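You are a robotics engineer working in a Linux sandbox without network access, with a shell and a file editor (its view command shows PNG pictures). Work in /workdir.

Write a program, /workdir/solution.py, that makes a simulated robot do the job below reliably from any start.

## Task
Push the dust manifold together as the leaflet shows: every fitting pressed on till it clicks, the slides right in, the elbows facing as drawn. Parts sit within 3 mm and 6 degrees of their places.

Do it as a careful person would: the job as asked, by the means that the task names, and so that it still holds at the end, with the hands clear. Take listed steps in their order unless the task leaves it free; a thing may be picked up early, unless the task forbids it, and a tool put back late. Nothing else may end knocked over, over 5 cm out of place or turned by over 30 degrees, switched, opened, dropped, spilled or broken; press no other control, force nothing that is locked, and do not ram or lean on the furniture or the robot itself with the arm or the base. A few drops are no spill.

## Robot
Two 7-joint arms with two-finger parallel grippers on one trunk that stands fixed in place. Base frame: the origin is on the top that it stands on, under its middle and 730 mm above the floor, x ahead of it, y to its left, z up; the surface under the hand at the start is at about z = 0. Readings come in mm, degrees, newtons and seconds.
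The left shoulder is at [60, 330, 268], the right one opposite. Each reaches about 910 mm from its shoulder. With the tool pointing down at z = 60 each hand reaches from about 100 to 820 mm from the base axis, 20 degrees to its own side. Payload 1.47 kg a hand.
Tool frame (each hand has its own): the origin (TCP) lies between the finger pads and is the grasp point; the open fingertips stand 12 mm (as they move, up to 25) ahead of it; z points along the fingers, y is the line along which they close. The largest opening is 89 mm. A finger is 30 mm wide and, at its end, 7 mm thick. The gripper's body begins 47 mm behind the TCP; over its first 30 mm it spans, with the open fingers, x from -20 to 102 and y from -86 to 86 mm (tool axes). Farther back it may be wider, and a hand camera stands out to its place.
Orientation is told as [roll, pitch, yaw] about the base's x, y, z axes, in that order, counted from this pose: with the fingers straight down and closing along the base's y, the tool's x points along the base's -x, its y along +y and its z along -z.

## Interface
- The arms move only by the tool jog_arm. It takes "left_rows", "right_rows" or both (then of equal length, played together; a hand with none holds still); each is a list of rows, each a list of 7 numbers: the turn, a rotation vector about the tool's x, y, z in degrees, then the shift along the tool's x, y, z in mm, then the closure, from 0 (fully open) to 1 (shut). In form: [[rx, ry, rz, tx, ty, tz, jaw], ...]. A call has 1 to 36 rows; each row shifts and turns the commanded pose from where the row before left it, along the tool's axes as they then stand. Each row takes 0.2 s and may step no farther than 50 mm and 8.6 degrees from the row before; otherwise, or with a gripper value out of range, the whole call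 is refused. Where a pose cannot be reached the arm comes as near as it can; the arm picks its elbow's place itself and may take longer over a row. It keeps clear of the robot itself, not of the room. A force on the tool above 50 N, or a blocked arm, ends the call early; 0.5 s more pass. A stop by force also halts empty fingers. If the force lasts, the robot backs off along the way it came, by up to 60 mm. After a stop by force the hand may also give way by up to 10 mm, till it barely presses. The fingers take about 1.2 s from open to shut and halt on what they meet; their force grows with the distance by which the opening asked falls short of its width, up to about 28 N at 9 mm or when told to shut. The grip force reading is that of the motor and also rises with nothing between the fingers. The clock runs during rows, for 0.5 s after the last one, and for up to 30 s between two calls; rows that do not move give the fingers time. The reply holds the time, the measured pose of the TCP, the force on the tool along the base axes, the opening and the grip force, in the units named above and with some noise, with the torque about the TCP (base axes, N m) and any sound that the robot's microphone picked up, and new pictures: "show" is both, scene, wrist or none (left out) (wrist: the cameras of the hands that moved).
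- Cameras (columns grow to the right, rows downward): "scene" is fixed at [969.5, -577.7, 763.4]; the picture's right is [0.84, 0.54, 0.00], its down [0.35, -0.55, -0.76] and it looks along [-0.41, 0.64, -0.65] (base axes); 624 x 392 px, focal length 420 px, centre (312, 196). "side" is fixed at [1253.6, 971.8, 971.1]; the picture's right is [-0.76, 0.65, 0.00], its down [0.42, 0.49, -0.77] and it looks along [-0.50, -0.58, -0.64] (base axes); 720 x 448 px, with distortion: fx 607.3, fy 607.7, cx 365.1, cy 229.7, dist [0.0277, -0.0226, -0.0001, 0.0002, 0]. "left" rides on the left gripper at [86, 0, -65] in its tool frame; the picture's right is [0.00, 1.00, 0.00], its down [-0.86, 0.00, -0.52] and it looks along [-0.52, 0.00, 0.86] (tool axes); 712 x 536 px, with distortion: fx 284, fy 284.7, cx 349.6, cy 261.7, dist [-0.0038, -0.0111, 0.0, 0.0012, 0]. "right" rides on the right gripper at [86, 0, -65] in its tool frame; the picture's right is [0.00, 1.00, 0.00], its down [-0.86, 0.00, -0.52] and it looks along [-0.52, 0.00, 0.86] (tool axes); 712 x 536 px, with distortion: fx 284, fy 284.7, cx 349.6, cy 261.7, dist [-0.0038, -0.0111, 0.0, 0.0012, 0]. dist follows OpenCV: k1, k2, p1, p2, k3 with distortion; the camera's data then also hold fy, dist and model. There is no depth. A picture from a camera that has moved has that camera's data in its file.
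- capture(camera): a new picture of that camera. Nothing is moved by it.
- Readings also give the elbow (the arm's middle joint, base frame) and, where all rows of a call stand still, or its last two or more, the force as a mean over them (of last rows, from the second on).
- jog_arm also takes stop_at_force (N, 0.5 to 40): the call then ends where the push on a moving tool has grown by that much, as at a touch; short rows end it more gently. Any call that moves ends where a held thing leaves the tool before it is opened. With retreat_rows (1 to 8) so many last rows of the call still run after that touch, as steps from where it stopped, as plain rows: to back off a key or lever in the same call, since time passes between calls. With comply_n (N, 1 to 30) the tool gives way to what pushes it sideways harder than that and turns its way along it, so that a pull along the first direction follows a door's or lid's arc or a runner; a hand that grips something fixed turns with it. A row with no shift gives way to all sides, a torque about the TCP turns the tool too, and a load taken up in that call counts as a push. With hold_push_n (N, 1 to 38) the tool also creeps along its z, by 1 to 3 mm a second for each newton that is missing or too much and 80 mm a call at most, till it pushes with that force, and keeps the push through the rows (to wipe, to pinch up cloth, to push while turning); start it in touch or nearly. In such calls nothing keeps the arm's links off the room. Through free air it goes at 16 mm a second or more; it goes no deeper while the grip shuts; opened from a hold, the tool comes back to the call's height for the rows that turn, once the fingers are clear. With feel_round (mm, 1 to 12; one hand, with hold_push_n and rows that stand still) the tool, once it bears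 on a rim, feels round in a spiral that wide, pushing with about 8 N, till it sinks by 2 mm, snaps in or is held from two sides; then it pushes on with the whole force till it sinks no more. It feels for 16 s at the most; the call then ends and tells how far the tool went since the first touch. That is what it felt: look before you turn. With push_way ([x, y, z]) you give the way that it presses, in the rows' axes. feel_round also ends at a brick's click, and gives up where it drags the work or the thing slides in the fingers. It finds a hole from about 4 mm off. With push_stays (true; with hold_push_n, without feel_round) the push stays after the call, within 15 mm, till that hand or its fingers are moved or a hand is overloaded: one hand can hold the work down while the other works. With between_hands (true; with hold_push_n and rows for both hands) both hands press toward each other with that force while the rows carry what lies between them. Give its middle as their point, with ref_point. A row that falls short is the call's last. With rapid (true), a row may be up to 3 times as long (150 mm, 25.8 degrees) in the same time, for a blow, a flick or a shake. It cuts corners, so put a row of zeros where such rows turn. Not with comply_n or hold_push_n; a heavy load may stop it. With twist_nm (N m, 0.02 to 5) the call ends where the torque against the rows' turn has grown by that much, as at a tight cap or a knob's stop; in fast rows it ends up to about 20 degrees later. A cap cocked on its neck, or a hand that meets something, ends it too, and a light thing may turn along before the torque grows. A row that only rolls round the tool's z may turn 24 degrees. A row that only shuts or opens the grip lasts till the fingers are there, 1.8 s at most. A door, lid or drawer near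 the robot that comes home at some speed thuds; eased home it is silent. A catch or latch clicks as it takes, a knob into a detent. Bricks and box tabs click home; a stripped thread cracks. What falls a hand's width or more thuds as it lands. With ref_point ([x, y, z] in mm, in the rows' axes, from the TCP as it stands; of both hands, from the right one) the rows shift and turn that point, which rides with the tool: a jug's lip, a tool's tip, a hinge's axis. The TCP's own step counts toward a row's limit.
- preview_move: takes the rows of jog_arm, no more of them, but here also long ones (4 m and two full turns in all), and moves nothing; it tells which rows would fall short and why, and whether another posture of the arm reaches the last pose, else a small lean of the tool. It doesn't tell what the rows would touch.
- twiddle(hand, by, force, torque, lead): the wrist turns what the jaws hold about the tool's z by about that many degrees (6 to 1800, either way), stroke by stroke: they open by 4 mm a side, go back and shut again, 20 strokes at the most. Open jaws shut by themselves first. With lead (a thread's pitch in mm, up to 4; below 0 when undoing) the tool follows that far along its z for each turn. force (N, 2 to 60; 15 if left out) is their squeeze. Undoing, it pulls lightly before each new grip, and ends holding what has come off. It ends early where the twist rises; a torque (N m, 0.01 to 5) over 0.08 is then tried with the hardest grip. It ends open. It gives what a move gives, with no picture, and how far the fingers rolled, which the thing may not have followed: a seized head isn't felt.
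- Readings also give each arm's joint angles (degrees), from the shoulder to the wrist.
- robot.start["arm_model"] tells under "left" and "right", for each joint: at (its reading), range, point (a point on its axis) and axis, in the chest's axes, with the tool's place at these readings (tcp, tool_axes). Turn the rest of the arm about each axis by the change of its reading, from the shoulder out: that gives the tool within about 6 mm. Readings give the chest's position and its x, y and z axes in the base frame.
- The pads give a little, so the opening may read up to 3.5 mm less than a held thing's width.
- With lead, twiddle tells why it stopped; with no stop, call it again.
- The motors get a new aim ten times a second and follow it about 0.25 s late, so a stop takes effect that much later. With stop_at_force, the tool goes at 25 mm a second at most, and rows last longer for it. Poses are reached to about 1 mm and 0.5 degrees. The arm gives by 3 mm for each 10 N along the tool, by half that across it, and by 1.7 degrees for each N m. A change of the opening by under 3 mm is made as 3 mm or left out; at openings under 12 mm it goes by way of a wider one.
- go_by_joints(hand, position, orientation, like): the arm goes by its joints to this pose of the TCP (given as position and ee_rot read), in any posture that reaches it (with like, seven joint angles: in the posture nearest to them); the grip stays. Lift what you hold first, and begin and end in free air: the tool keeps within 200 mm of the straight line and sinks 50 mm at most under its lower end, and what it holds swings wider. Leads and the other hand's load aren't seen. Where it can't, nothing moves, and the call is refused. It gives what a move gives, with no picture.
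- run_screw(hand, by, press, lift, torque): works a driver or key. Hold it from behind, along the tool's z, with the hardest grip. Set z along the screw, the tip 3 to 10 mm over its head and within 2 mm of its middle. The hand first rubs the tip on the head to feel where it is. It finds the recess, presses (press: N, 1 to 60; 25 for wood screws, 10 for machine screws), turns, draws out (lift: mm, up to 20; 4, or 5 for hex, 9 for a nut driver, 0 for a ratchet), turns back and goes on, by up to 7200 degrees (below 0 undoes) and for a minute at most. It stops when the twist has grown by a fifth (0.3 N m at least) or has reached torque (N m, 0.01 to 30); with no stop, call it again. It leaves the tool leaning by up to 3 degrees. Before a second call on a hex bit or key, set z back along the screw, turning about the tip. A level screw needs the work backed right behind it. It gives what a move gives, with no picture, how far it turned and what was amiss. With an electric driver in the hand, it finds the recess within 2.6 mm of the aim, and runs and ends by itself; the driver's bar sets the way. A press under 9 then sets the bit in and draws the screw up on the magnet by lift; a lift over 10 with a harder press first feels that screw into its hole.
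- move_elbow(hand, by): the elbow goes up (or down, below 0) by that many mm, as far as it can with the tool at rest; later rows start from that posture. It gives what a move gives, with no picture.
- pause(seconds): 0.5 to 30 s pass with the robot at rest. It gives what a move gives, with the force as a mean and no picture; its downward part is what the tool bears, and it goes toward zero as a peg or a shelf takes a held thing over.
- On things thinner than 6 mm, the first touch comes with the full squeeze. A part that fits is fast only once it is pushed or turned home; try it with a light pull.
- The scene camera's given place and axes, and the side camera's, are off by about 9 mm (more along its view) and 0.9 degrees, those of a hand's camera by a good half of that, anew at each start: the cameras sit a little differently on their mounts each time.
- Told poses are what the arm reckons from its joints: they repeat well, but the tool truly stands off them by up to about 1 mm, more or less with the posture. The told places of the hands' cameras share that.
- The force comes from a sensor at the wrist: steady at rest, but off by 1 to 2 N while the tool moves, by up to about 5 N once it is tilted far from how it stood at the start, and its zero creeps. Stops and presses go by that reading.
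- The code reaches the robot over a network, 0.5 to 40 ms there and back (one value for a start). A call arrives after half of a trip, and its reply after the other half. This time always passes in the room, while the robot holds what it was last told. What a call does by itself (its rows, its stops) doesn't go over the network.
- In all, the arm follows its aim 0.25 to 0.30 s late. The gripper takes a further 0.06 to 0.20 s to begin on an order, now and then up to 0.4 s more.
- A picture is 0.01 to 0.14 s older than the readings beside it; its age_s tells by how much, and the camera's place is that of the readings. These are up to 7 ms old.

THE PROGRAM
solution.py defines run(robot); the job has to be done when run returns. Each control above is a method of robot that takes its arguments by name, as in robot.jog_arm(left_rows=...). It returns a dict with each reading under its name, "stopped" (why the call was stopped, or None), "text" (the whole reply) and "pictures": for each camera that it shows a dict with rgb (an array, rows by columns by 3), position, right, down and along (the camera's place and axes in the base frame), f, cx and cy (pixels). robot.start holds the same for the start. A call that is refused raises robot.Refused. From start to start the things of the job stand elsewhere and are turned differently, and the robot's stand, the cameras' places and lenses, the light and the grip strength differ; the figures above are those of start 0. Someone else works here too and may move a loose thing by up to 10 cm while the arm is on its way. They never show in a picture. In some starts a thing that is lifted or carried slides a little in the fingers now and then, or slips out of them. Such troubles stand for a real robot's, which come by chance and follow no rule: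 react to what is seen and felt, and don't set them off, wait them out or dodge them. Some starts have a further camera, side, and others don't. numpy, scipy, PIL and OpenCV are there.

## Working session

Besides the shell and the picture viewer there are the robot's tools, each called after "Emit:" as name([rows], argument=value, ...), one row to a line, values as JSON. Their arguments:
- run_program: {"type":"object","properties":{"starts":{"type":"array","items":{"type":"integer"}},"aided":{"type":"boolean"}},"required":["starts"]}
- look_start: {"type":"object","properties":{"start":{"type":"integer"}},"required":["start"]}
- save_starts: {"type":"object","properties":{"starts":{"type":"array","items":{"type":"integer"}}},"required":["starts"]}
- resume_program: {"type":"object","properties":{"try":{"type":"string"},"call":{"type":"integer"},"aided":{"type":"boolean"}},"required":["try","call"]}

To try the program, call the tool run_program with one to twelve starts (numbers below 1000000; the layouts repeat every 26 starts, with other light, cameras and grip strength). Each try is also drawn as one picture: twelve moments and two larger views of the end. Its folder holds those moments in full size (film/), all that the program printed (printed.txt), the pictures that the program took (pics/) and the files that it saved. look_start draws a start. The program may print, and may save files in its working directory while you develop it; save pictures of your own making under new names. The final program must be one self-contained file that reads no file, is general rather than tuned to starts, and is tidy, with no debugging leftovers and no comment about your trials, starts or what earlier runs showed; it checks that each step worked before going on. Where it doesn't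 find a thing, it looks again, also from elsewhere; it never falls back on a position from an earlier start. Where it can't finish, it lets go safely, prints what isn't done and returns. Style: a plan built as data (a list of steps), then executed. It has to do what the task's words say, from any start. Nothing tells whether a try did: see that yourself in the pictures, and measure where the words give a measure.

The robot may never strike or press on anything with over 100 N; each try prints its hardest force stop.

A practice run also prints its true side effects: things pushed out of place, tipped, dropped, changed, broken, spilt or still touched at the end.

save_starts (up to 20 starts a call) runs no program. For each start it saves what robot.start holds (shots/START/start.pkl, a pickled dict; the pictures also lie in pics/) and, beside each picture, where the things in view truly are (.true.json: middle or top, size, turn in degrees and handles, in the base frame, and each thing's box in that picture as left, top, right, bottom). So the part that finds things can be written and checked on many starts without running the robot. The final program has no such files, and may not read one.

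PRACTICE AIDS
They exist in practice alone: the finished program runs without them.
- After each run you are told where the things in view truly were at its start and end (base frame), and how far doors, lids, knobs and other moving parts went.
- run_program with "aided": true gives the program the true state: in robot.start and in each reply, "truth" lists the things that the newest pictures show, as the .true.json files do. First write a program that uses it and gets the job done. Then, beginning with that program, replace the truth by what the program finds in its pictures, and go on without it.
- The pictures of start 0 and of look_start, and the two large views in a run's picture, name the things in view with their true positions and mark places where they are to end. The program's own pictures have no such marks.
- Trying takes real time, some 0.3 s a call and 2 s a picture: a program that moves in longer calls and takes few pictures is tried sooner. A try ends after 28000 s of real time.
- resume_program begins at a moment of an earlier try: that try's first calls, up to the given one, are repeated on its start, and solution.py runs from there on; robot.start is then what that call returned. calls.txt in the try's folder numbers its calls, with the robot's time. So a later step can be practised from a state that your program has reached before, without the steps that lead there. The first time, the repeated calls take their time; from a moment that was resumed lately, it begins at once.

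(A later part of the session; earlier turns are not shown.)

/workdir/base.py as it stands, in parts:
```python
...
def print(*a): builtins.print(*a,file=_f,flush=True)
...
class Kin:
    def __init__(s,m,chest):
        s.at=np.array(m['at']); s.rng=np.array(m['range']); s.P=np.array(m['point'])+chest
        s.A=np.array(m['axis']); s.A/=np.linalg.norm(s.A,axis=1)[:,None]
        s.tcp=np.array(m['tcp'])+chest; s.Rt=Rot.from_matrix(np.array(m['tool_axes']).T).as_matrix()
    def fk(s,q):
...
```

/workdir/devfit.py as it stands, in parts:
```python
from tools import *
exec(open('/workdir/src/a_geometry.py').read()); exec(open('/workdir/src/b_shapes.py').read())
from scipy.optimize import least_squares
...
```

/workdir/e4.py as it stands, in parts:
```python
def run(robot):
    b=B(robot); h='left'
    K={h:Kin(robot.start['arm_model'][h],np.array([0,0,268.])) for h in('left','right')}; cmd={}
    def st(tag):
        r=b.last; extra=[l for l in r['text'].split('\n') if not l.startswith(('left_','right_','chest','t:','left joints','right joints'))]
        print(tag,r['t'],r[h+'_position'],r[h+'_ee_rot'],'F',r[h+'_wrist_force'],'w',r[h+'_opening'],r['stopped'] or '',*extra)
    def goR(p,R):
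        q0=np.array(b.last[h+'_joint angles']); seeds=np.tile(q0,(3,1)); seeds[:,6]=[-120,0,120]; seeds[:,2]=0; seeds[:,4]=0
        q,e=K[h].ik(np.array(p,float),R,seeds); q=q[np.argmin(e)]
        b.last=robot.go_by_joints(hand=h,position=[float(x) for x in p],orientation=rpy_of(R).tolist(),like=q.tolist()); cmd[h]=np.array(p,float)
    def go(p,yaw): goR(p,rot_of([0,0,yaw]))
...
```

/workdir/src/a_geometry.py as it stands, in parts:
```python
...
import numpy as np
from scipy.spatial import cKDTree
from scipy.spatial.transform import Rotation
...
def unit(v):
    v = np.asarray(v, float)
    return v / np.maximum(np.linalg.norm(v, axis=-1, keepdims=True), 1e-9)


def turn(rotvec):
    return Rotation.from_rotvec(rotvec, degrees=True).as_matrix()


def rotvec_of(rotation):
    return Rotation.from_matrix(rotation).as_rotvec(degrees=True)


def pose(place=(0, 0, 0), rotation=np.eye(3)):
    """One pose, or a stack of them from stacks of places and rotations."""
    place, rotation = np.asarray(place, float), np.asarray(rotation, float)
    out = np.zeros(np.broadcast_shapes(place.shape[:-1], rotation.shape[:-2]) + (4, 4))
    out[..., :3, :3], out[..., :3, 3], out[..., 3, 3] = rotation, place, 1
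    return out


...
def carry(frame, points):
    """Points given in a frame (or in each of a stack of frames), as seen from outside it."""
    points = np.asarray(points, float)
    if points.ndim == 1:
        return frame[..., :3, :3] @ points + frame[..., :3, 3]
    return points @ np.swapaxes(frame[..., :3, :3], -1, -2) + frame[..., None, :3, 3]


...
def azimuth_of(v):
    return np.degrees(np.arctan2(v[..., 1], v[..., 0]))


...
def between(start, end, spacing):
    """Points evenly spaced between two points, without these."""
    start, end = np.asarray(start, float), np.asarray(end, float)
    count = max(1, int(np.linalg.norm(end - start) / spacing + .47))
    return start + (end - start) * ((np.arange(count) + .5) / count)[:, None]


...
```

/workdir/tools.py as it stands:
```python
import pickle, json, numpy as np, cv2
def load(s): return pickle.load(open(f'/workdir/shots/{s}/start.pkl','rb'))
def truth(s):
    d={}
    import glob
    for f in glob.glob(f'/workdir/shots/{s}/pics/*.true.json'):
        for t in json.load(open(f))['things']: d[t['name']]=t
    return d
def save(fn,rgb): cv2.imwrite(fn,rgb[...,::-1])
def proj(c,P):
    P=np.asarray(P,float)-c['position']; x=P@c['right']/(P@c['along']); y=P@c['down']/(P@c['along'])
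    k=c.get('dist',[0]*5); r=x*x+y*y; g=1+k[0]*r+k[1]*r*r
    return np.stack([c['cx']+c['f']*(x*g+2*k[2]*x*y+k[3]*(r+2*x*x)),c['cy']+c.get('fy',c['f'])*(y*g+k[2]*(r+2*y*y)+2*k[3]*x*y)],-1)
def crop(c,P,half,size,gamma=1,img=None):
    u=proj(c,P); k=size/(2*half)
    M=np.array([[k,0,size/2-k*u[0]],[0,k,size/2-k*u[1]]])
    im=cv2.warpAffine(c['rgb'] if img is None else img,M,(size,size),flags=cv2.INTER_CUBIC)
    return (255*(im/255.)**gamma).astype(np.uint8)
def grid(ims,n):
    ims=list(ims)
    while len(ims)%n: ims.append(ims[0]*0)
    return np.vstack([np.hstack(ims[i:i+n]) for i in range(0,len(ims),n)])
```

View /workdir/v/a.png

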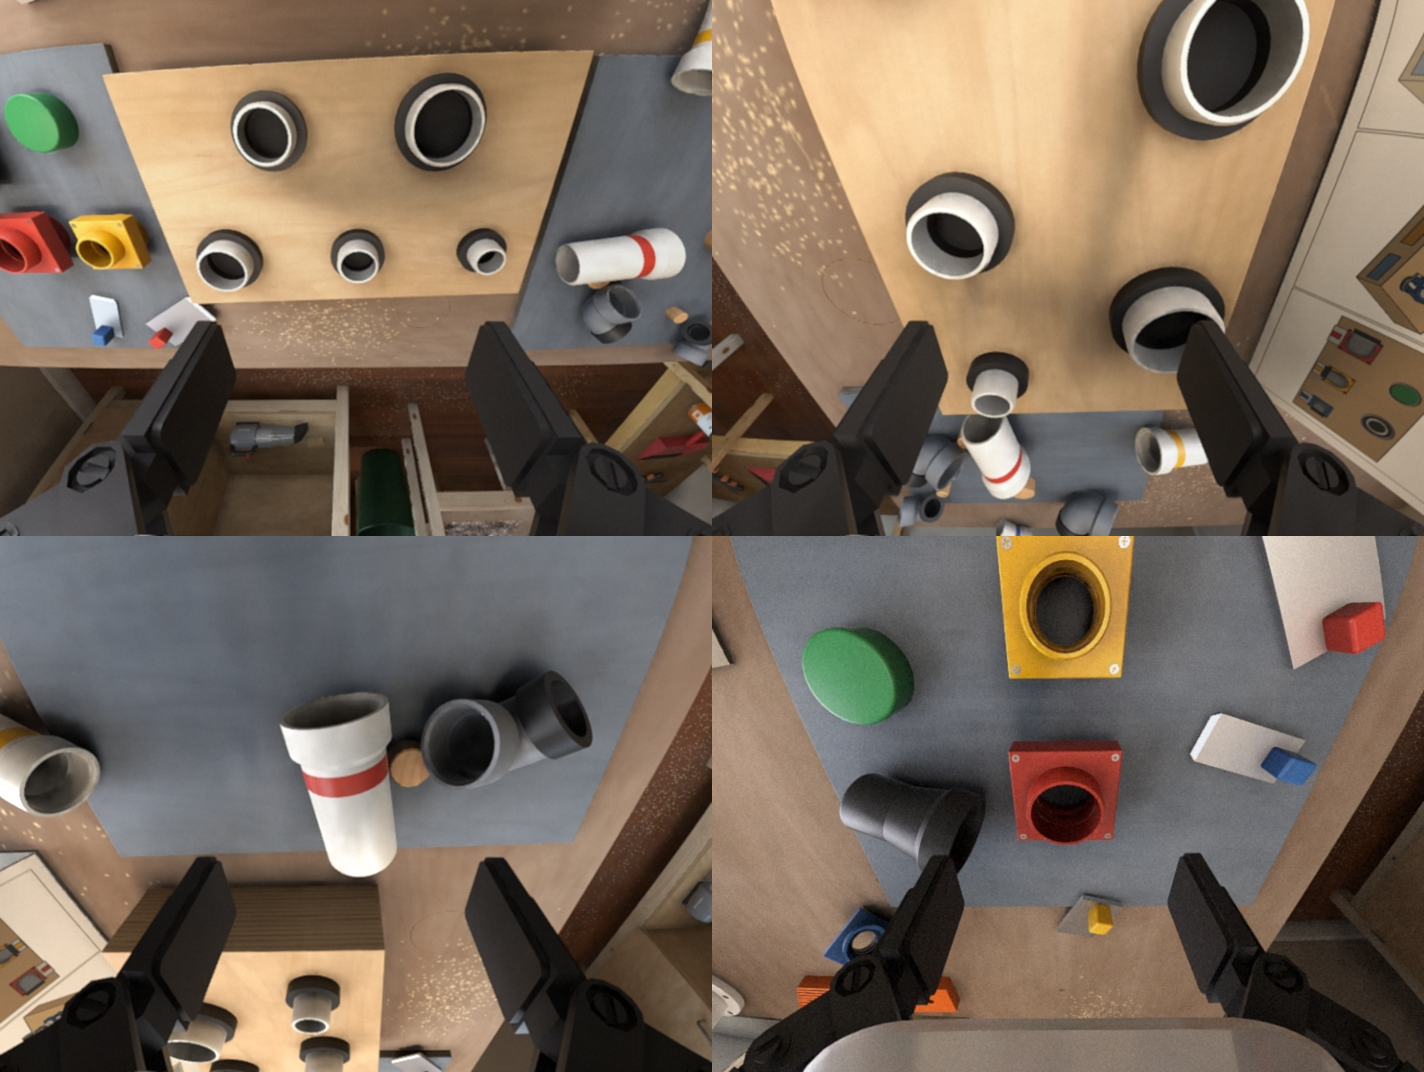

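View /workdir/v/scenes0.png

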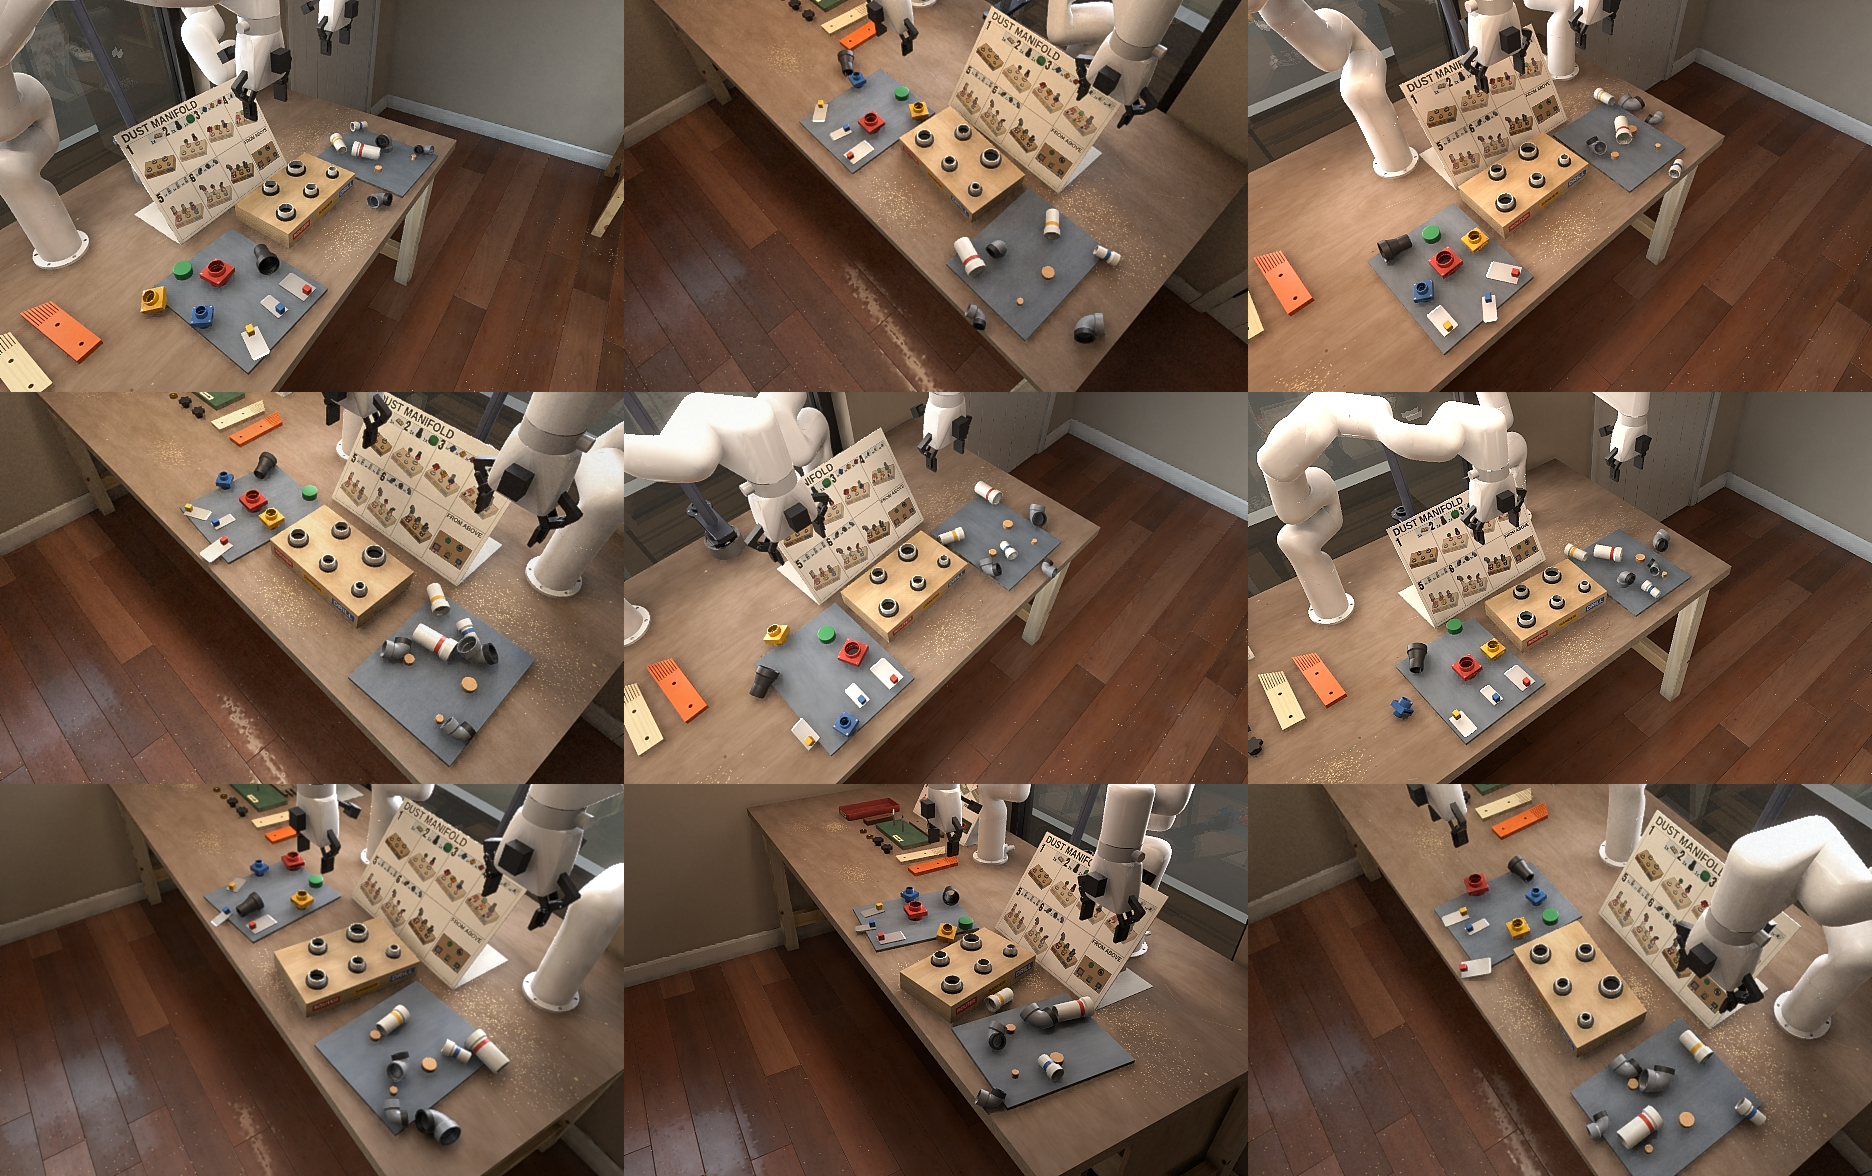

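View /workdir/v/scenes1.png

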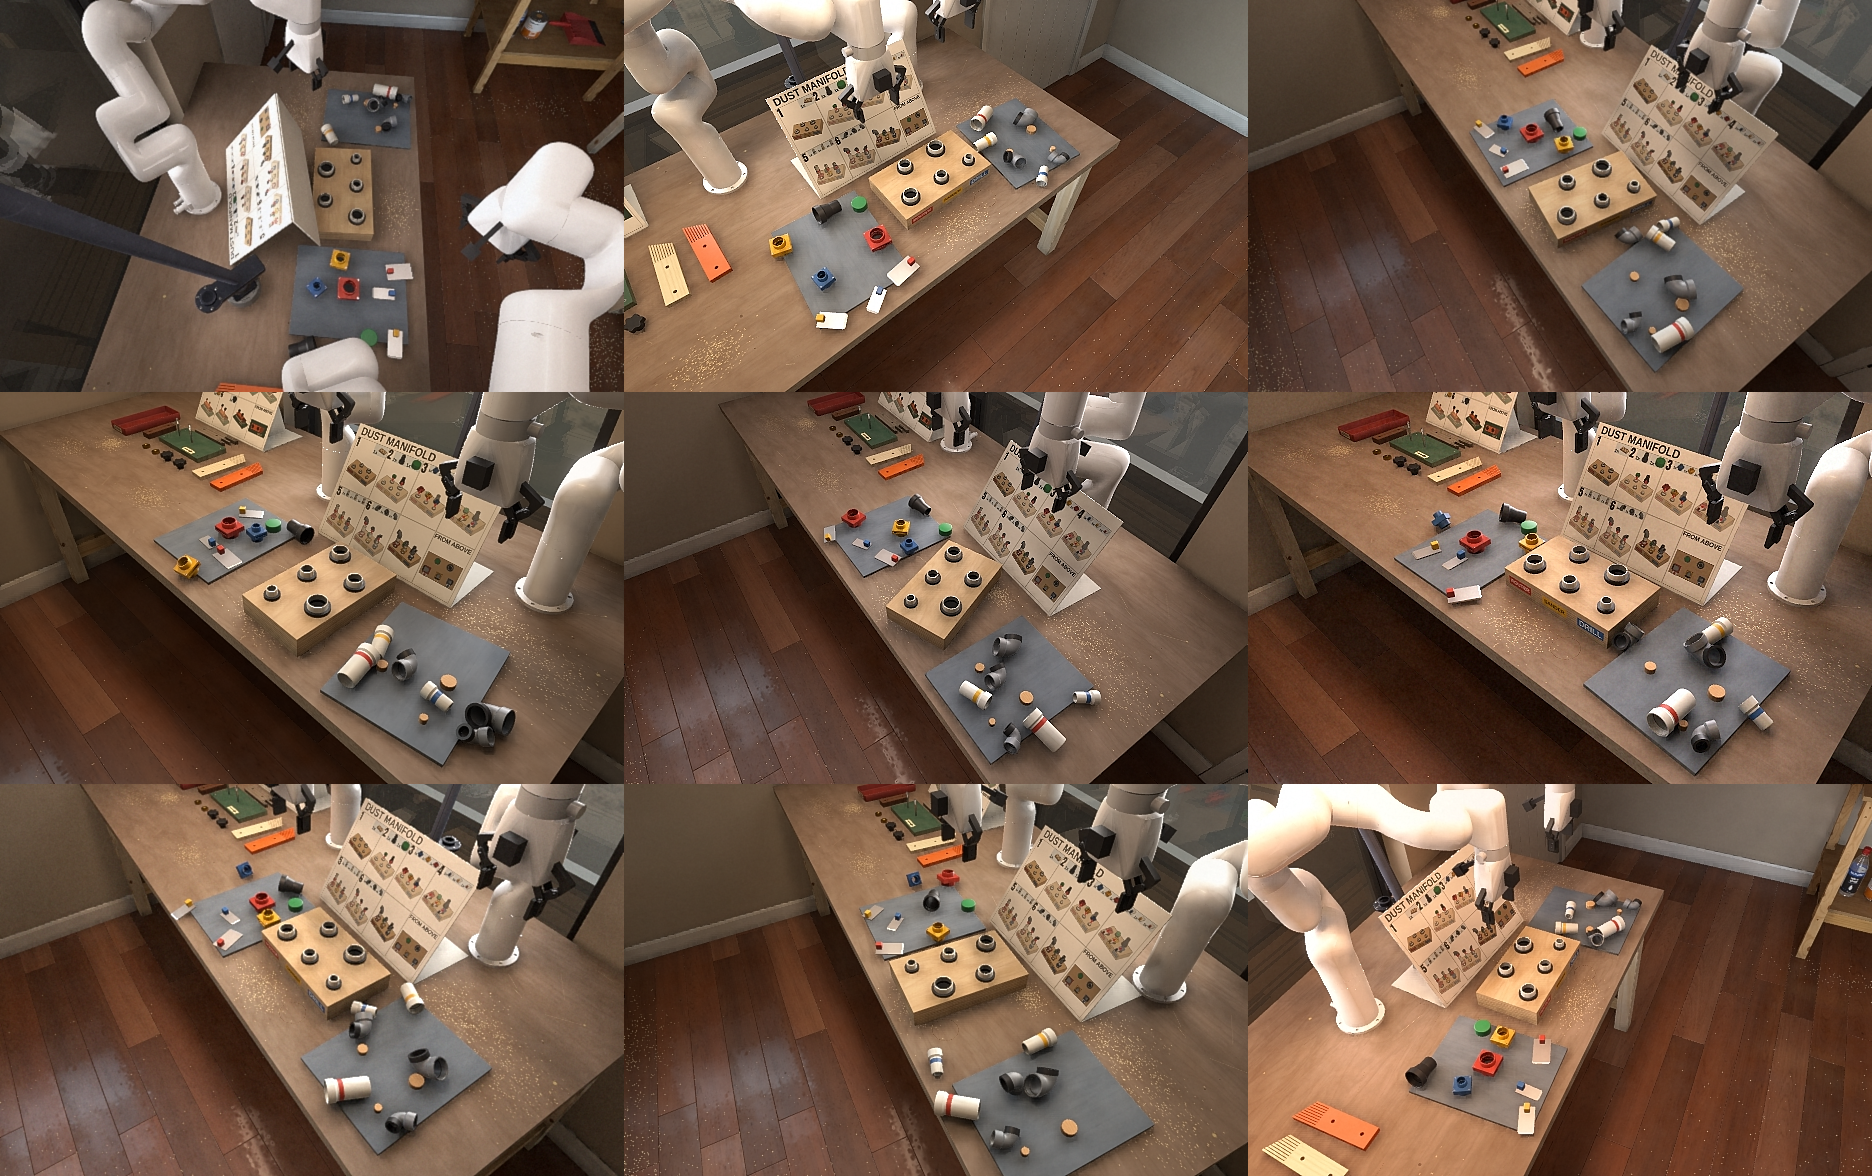

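View /workdir/v/scenes2.png

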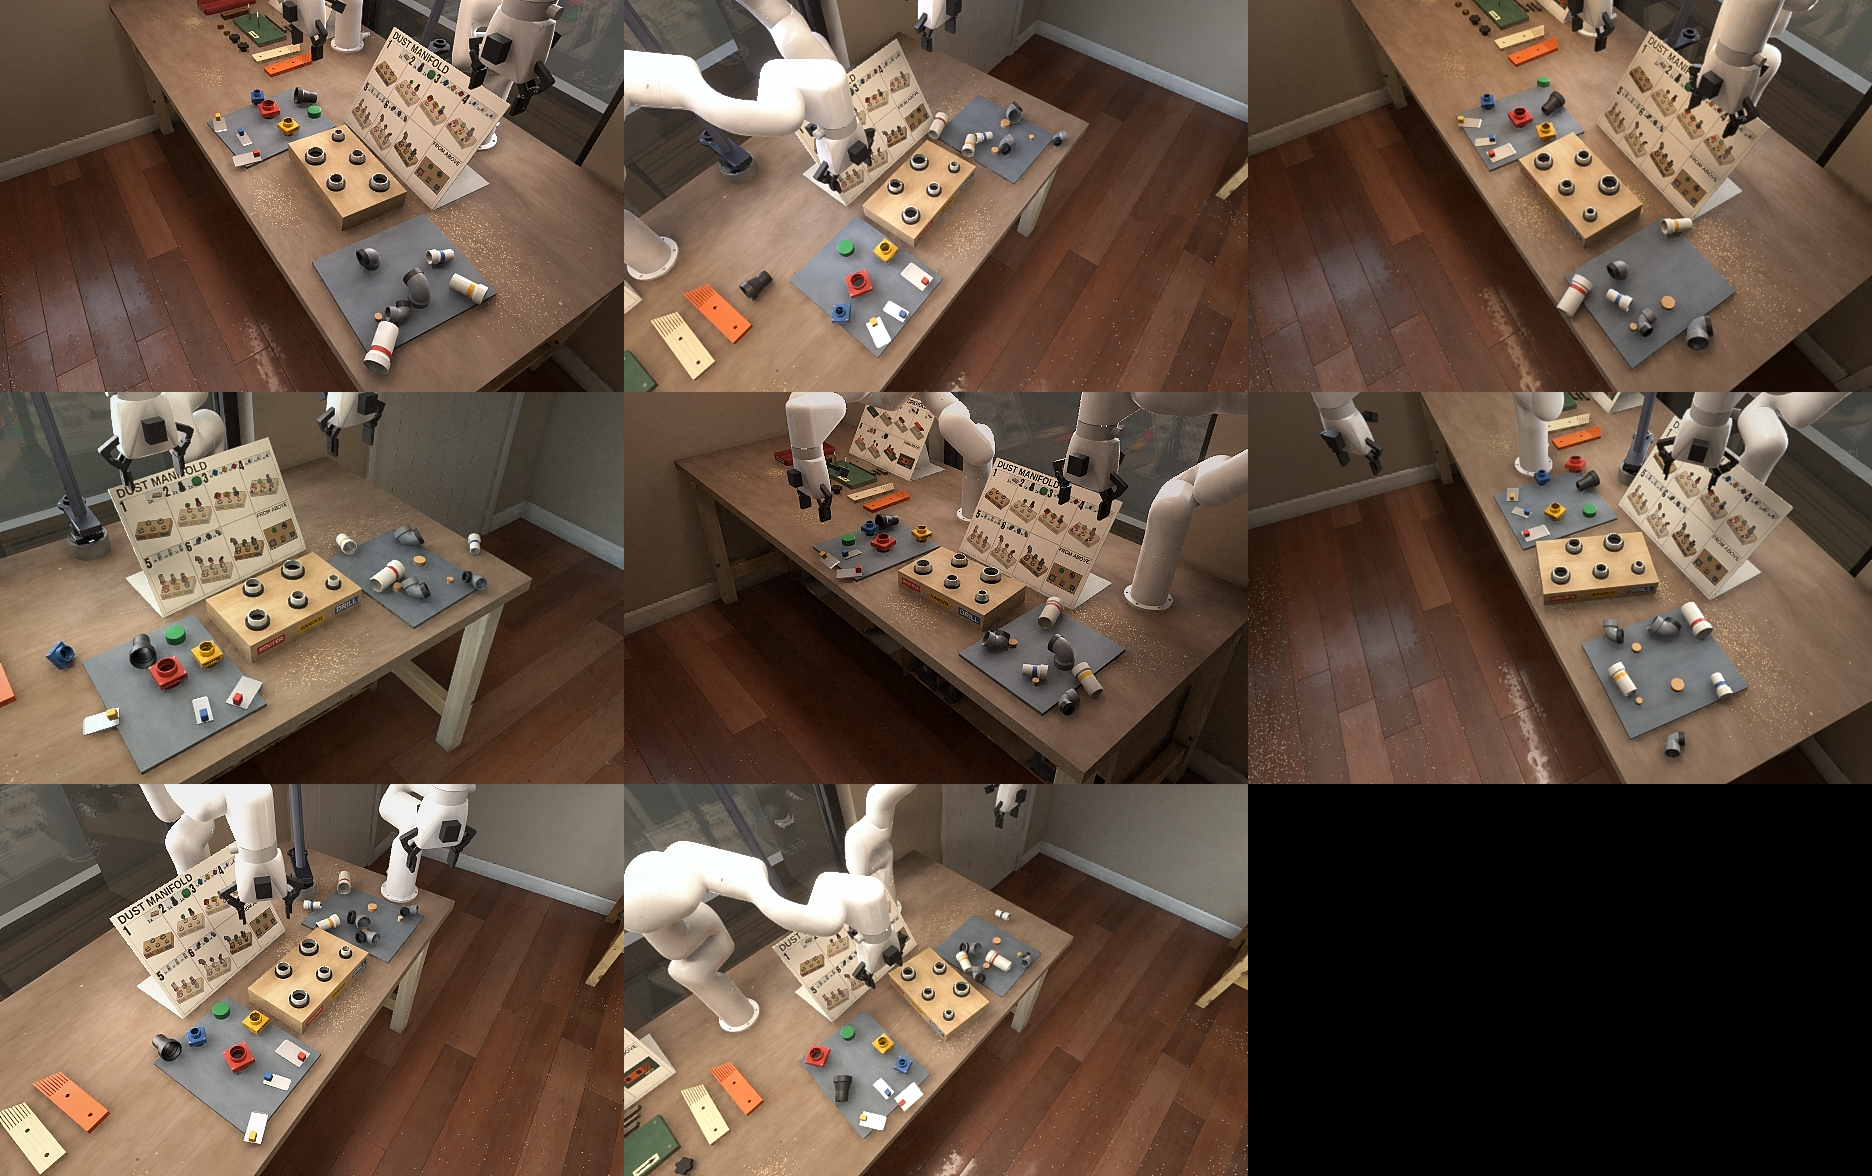

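```bash
cd /workdir; python -c "
from tools import *
for s in range(26):
    t=truth(s); f=lambda n:(lambda a:'%4d %4d %4d t%d'%(a['centre'][0],a['centre'][1],a['yaw'],a['tilt']))(t[n]) if n in t else '        -        '
    print(s,'ch',f('dust manifold chamber'),'| lf',f('manifold leaflet'),'| gb',f('blast gate board'),'| pb',f('pipe fitting board'),len([n for n in t if any(k in n for k in('gate','pipe','adaptor','cap')) and 'board' not in n]))
print(truth(9).get('manifold leaflet')); print(truth(3)['manifold leaflet'])
"
```

```text
0 ch  445  135   87 t0 | lf         -         | gb         -         | pb  529  447   88 t0 14
1 ch  479  283   85 t0 | lf         -         | gb  550  -25   90 t0 | pb         -         14
2 ch  392 -125   91 t0 | lf         -         | gb         -         | pb  448  192   89 t0 14
3 ch  423  -30   90 t0 | lf  163  -18   91 t0 | gb         -         | pb         -         14
4 ch  496  270   91 t0 | lf         -         | gb         -         | pb  550  585   90 t0 14
5 ch  465  136   87 t0 | lf         -         | gb         -         | pb  500  435   90 t0 14
6 ch  438   20  175 t0 | lf         -         | gb  450 -332   98 t0 | pb         -         14
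7 ch  514  253 -166 t0 | lf         -         | gb  498  -80   83 t0 | pb         -         14
8 ch  442  -23   85 t0 | lf         -         | gb         -         | pb  448  299   90 t0 14
9 ch  409   51   48 t0 | lf  206  208   59 t111 | gb         -         | pb         -         14
10 ch  460  130   90 t0 | lf  214   60   90 t0 | gb         -         | pb         -         14
11 ch  541  286  173 t0 | lf  252  298   92 t0 | gb         -         | pb         -         14
12 ch  447  -10   -2 t0 | lf         -         | gb         -         | pb  453  268   99 t0 14
13 ch  548  292   22 t0 | lf  252  300   87 t0 | gb         -         | pb         -         14
14 ch  410  -20   90 t0 | lf         -         | gb         -         | pb  456  290   86 t0 14
15 ch  460  130   90 t0 | lf  218   97   89 t0 | gb         -         | pb         -         14
16 ch  507   94   -3 t0 | lf  215  130   90 t0 | gb         -         | pb         -         14
17 ch  420  -21   90 t0 | lf  174   -1   86 t0 | gb         -         | pb         -         14
18 ch  486  277  -94 t0 | lf         -         | gb  541  -36   94 t0 | pb         -         14
19 ch  495  269   92 t0 | lf         -         | gb  550  -25   90 t0 | pb         -         14
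20 ch  540  270   92 t0 | lf  253  294   89 t0 | gb         -         | pb         -         14
21 ch  503  278   92 t0 | lf  252  243   95 t0 | gb         -         | pb         -         14
22 ch  427  -20   96 t0 | lf         -         | gb  447 -375   88 t0 | pb         -         14
23 ch  436   -2  118 t0 | lf  209  212   50 t0 | gb         -         | pb         -         14
24 ch  416  -46  132 t0 | lf  263 -303  133 t0 | gb         -         | pb         -         14
25 ch  496  156   -8 t0 | lf         -         | gb  502 -179   87 t0 | pb         -         14
{'name': 'manifold leaflet', 'centre': [206.0, 208.0, 99.0], 'size': [420.0, 193.0, 265.0], 'yaw': 59.0, 'tilt': 111, 'foot_top_z': [-38.0, 236.0], 'box': [-7, -50, 534, 186]}
{'name': 'manifold leaflet', 'centre': [163.0, -18.0, 133.0], 'size': [420.0, 193.0, 265.0], 'yaw': 91.0, 'tilt': 0, 'foot_top_z': [0.0, 265.0], 'box': [-36, -53, 278, 91]}
```

```bash
cd /workdir; python -c "
from tools import *
L=pickle.load(open('runs/008_start21/log.pkl','rb'))
G=[r['pictures'][c] for t,c,r in L if t=='gripper']
ims=[crop(c,[500,-100,400],150,500,.7) for c in G[:4]]
save('v/a.png',grid(ims,4))
import numpy as np
Q=np.array([[load(s)[h+'_joint angles'] for h in ('left','right')] for s in range(26)])
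print(Q.min(0),Q.max(0))
E=np.array([[load(s)[h+'_elbow'] for h in ('left','right')] for s in range(26)]); print(E.min(0),E.max(0))
E=np.array([[load(s)[h+'_position'] for h in ('left','right')] for s in range(26)]); print(E.min(0),E.max(0))
"
```

```text
[[ -64.   -60.2  -65.8  100.8  -38.    69.3 -157.1]
 [ -44.   -39.7  -79.1   79.7  -42.8   63.1 -156.3]] [[ 91.3  16.3  28.9 132.5  15.6 108.1 161.6]
 [107.2  46.4  68.3 121.5   0.6  93.2 142.6]]
[[ -56.1  224.9  450. ]
 [  33.2 -489.9  456.1]] [[ 157.   565.9  565.1]
 [ 256.  -232.   566. ]]
[[ 276.5  151.6  263.9]
 [ 365.4 -642.8  215.5]] [[453.1 798.6 370.4]
 [665.1  79.5 369.7]]
```

View /workdir/v/a.png

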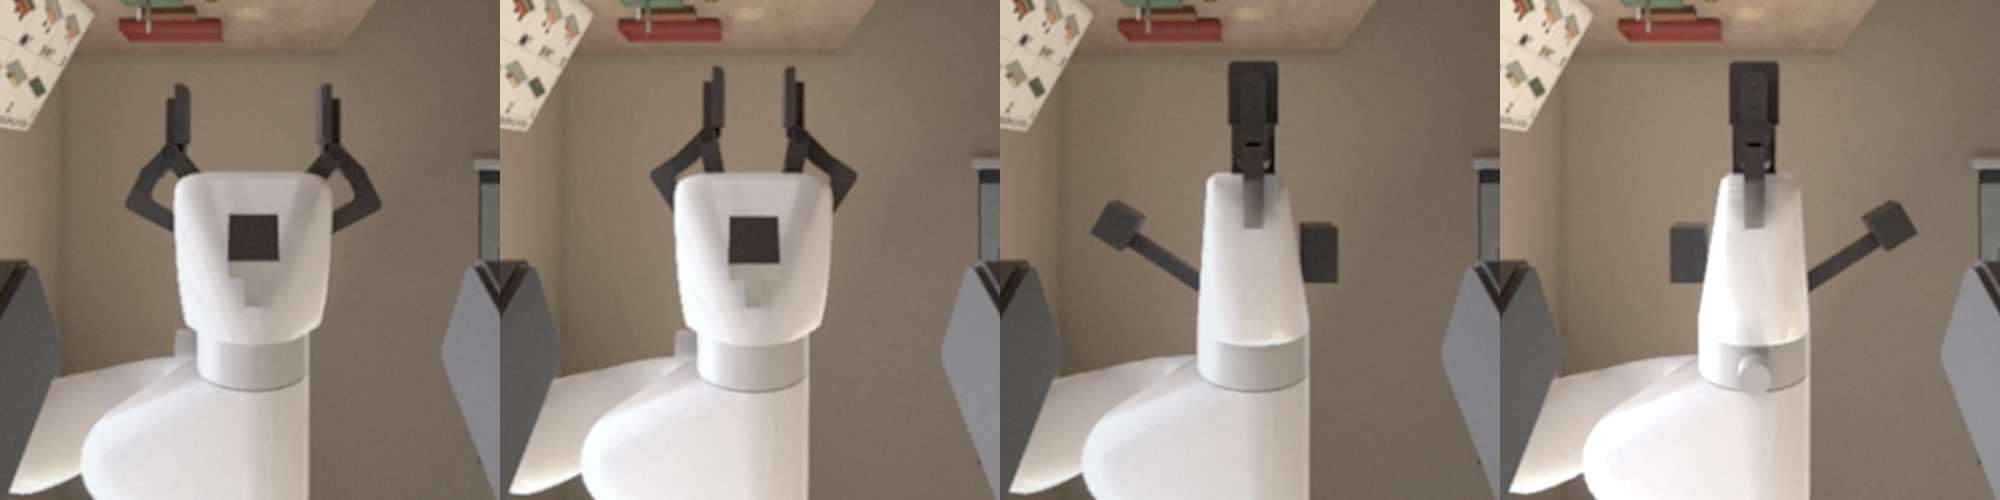

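```bash
cd /workdir; cat > src/d_body.py <<'EOF'


# ---------------------------------------------------------------- the robot's body

WIDEST = 89.0
TOOL_DOWN = np.diag([-1.0, 1.0, -1.0])
HAND_CAMERA = pose((86, 0, -65), np.array([[0, 1, 0], [-.8549, 0, -.5189], [-.5189, 0, .8549]]).T)


def balls_at(centres, radius):
    """Balls are rows of x, y, z and radius."""
    centres = np.asarray(centres, float)
    return np.concatenate([centres, np.broadcast_to(radius, centres.shape[:-1])[..., None]], -1)


def balls_in(low, high, radius):
    """Balls that fill a box and bulge a little over its faces."""
    inset = .8 * radius
    grid = [np.linspace(a + inset, b - inset, 1 + int(np.ceil((b - a - 2 * inset) / (2 * radius))))
            for a, b in zip(low, high)]
    return balls_at(list(product(*grid)), radius)


def carry_balls(frame, balls):
    return balls_at(carry(frame, balls[:, :3]), balls[:, 3])


def gap_between(these, those):
    """The least gap between two sets of balls; the first may be a stack of sets."""
    apart = cdist(these[..., :3].reshape(-1, 3), those[:, :3]) - those[:, 3]
    return (apart.min(1).reshape(these.shape[:-1]) - these[..., 3]).min(-1)


def fingertip(opening):
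    """How far the fingertips stand ahead of the TCP."""
    return np.sqrt(55 ** 2 - (opening / 2 - 9) ** 2) - 30


PAD = np.vstack([balls_in((-15, 0, -12), (15, 7, 0), 2.2), balls_in((-15, 0, -40), (15, 7, -12), 4.38),
                 balls_in((-9, 7, -48), (9, 15, -10), 5)])
PALM = np.vstack([balls_in((-24, -53, -80), (24, 53, -48), 11), balls_in((-35, -53, -160), (35, 53, -80), 24),
                  balls_at(between((30, 0, -126), (84, 0, -90), 14), 12),
                  balls_at([(94, 0, -83), (-46, 0, -92), (-46, 0, -111), (0, 0, -175)], [25, 21, 21, 52])])


def gripper_balls(opening):
    """The gripper in the tool's frame."""
    root = np.array([0, opening / 2, fingertip(opening)])
    hinge, knuckle = root + (0, 10, -47), root + (0, 38, -79)
    links = np.vstack([between(hinge, knuckle, 8), [knuckle], between(knuckle, (0, 35, -91), 14),
                       between(hinge, (0, 20, -76), 14) + 6 * X, between(hinge, (0, 20, -76), 14) - 6 * X])
    finger = np.vstack([PAD + [*root, 0], balls_at(links, 10)])
    return np.vstack([finger, finger * [1, -1, 1, 1], PALM])


def rough_gripper_balls(opening):
    """A few large balls that hold the gripper."""
    side, tip = opening / 2, fingertip(opening)
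    half = np.array([(0, side + 5, tip - 11, 20), (0, side + 8, tip - 38, 22), (0, side + 30, tip - 75, 25),
                     (0, 28, -72, 37), (0, 25, -120, 48)])
    middle = [(94, 0, -83, 26), (60, 0, -108, 22), (-42, 0, -101, 30), (0, 0, -170, 55)]
    return np.vstack([half, half * [1, -1, 1, 1], middle])


def mast_balls():
    """The camera mast that stands between the arms."""
    return np.vstack([balls_at([(-15, 0, 25), (-15, 0, 65), (-60, 0, 75), (-105, 0, 75)], 50),
                      balls_at(between((-40, 0, 100), (-90, 0, 900), 30), 32)])


class Linkage:
    """One arm's kinematics. Postures are stacks of seven joint angles."""
    GIRTHS = np.repeat([72, 70, 62, 52, 52, 50], [5, 1, 2, 7, 2, 3])

    def __init__(self, model, chest):
        self.rest, self.limits = np.array(model["at"]), np.array(model["range"]).T + [[4], [-4]]
        self.points, self.axes = carry(chest, model["point"]), unit(model["axis"]) @ chest[:3, :3].T
        self.tool = chest @ pose(model["tcp"], Rotation.from_matrix(np.transpose(model["tool_axes"])).as_matrix())
        self.twists = np.zeros((7, 4, 4))
        self.twists[:, :3, :3] = np.cross(np.eye(3), self.axes[:, None])
        self.twists[:, :3, 3] = np.cross(self.points, self.axes)
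        self.limits[1, 3] = 147
        self.shoulder = self.points[0]
        self.column = balls_at(between(self.shoulder * [1, 1, 0], self.shoulder, 30), 58)
        low, high = (-140, -45, -50, 15, -170, -60, 0), (140, 100, 50, 145, 170, 170, 0)
        self.samples = np.random.default_rng(0).uniform(low, high, (40000, 7))
        self.sample_tools = self.forward(self.samples)[0]
        self.finder = cKDTree(self.bearing(self.sample_tools))

    @staticmethod
    def bearing(tools):
        return np.hstack([tools[:, :3, 3] - 247 * tools[:, :3, 2], 200 * tools[:, :3, 2]])

    def forward(self, postures):
        """The tool's pose, and a point and the axis of each joint."""
        angles = np.radians(postures - self.rest)[..., None, None]
        turns = np.eye(4) + np.sin(angles) * self.twists + (1 - np.cos(angles)) * (self.twists @ self.twists)
        for i in range(1, 7):
            turns[..., i, :, :] = turns[..., i - 1, :, :] @ turns[..., i, :, :]
        points = (turns[..., :3, :3] @ self.points[..., None])[..., 0] + turns[..., :3, 3]
        return turns[..., 6, :, :] @ self.tool, points, (turns[..., :3, :3] @ self.axes[..., None])[..., 0]

    def solve(self, targets, postures, rounds=14):
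        """The postures near the given ones that put the tool at the targets, and which of them get there."""
        for _ in range(rounds):
            tools, points, axes = self.forward(postures)
            miss = np.hstack([(targets[..., :3, 3] - tools[:, :3, 3]) / 5,
                              rotvec_of(targets[..., :3, :3] @ np.swapaxes(tools[:, :3, :3], 1, 2))])
            rates = np.dstack([np.cross(axes, tools[:, None, :3, 3] - points) * np.radians(1 / 5), axes])
            step = (rates @ np.linalg.solve(np.swapaxes(rates, 1, 2) @ rates + 1e-3 * np.eye(6), miss[..., None]))[..., 0]
            postures = np.clip(postures + step / np.maximum(1, abs(step).max(1, keepdims=True) / 25), *self.limits)
        return postures, np.linalg.norm(miss, axis=1) < .1

    def guesses(self, targets, count):
        """For each target, so many sampled postures that come near it."""
        nearest = self.finder.query(self.bearing(targets), count)[1]
        roll = np.swapaxes(self.sample_tools[nearest, :3, :3], -1, -2) @ targets[:, None, :3, :3]
        postures = self.samples[nearest]
        postures[..., 6] = azimuth_of(roll[..., 0]) * np.sign(self.axes[6] @ self.tool[:3, 2])
        return postures

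    def strain(self, postures):
        """Grows with a twisted, stretched or nearly singular posture, and near the ends of the joints."""
        slack = np.minimum(postures - self.limits[0], self.limits[1] - postures)
        return (np.maximum(15 - slack, 0).sum(-1) / 8 + abs(postures[..., 2]) / 60 + abs(postures[..., 4]) / 120
                + np.maximum(30 - abs(postures[..., 5]), 0) / 10 + np.maximum(-20 - postures[..., 1], 0) / 10)

    def balls(self, postures):
        """The tool's pose, and the moving links as balls from the shoulder out."""
        tools, points, axes = self.forward(postures)
        shoulder, upper, elbow, wrist, flange = (points[..., i, :] for i in (1, 2, 3, 5, 6))
        forearm = wrist + .75 * np.sum((elbow - wrist) * axes[..., 4, :], -1, keepdims=True) * axes[..., 4, :]
        chain = np.stack([shoulder, upper, elbow, forearm, wrist, flange - 97 * tools[..., :3, 2], flange], -2)
        along = np.concatenate([i + np.arange(count) / count for i, count in enumerate([5, 1, 2, 7, 2, 3])])
        link, part = along.astype(int), along[:, None] % 1
        return tools, balls_at(chain[..., link, :] * (1 - part) + chain[..., link + 1, :] * part, self.GIRTHS)


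class Obstacles:
    """The bench top and a cloud of points on the things that stand on it."""

    def __init__(self, points):
        self.tree = cKDTree(points, balanced_tree=False, compact_nodes=False)

    def gap(self, balls, enough=30.0):
        """The least gap to a set of balls, or to each of a stack of sets, as far as it is under enough."""
        radii = balls.reshape(-1, *balls.shape[-2:])[0, :, 3]
        gaps = np.minimum(balls[..., 2] - radii, enough)
        for group in (radii <= 5, (radii > 5) & (radii <= 26), radii > 26):
            if group.any():
                apart = self.tree.query(balls[..., group, :3], distance_upper_bound=radii[group].max() + enough)[0]
                gaps[..., group] = np.minimum(gaps[..., group], apart - radii[group])
        return gaps.min(-1)
EOF
sed -i 's/^from scipy.spatial import cKDTree/from scipy.sparse.csgraph import dijkstra\nfrom scipy.spatial import cKDTree\nfrom scipy.spatial.distance import cdist/' src/a_geometry.py
cat > t1.py <<'EOF'
from tools import *
import time
for f in ('a_geometry','b_shapes','d_body'): exec(open(f'src/{f}.py').read())
def draw(c,B,im,col=(0,255,0),k=1):
    d=(B[:,:3]-c['position'])@c['along']
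    for u,r,z in zip(proj(c,B[:,:3]),B[:,3],d):
        if z>50 and abs(u).max()<3000: cv2.circle(im,tuple(np.round(u*k).astype(int).tolist()),int(round(k*r*c['f']/z)),col,1)
out=[]
for s in (9,21,5,24):
    S=load(s); c=S['pictures']['scene']; im=cv2.resize(c['rgb'],None,fx=1.5,fy=1.5)
    for h in ('left','right'):
        t=time.time(); K=Linkage(S['arm_model'][h],pose(S['chest position'],np.transpose(S['chest axes']))); dt=time.time()-t
        T,B=K.balls(np.array(S[h+'_joint angles'])); draw(c,np.vstack([B,K.column,carry_balls(T,rough_gripper_balls(89))]),im,k=1.5)
    draw(c,mast_balls(),im,(255,0,0),1.5); out.append(im)
print(dt,len(gripper_balls(40)))
save('v/a.png',grid(out,2))
tg=pose(np.random.uniform([200,-600,30],[700,0,300],(300,3)),turn(np.random.normal(0,25,(300,3)))@turn(np.random.uniform(-180,180,(300,1))*Z)@TOOL_DOWN)
t=time.time(); g=K.guesses(tg,6); q,ok=K.solve(np.repeat(tg,6,0),g.reshape(-1,7)); print(time.time()-t,ok.mean(),ok.reshape(-1,6).any(1).mean())
g=K.guesses(tg,40); q,ok=K.solve(np.repeat(tg,40,0),g.reshape(-1,7),30); print(ok.mean(),ok.reshape(-1,40).any(1).mean())
EOF
python t1.py
```

```text
0.11141157150268555 235
0.11284136772155762 0.7222222222222222 0.8466666666666667
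0.6975833333333333 0.8733333333333333
```

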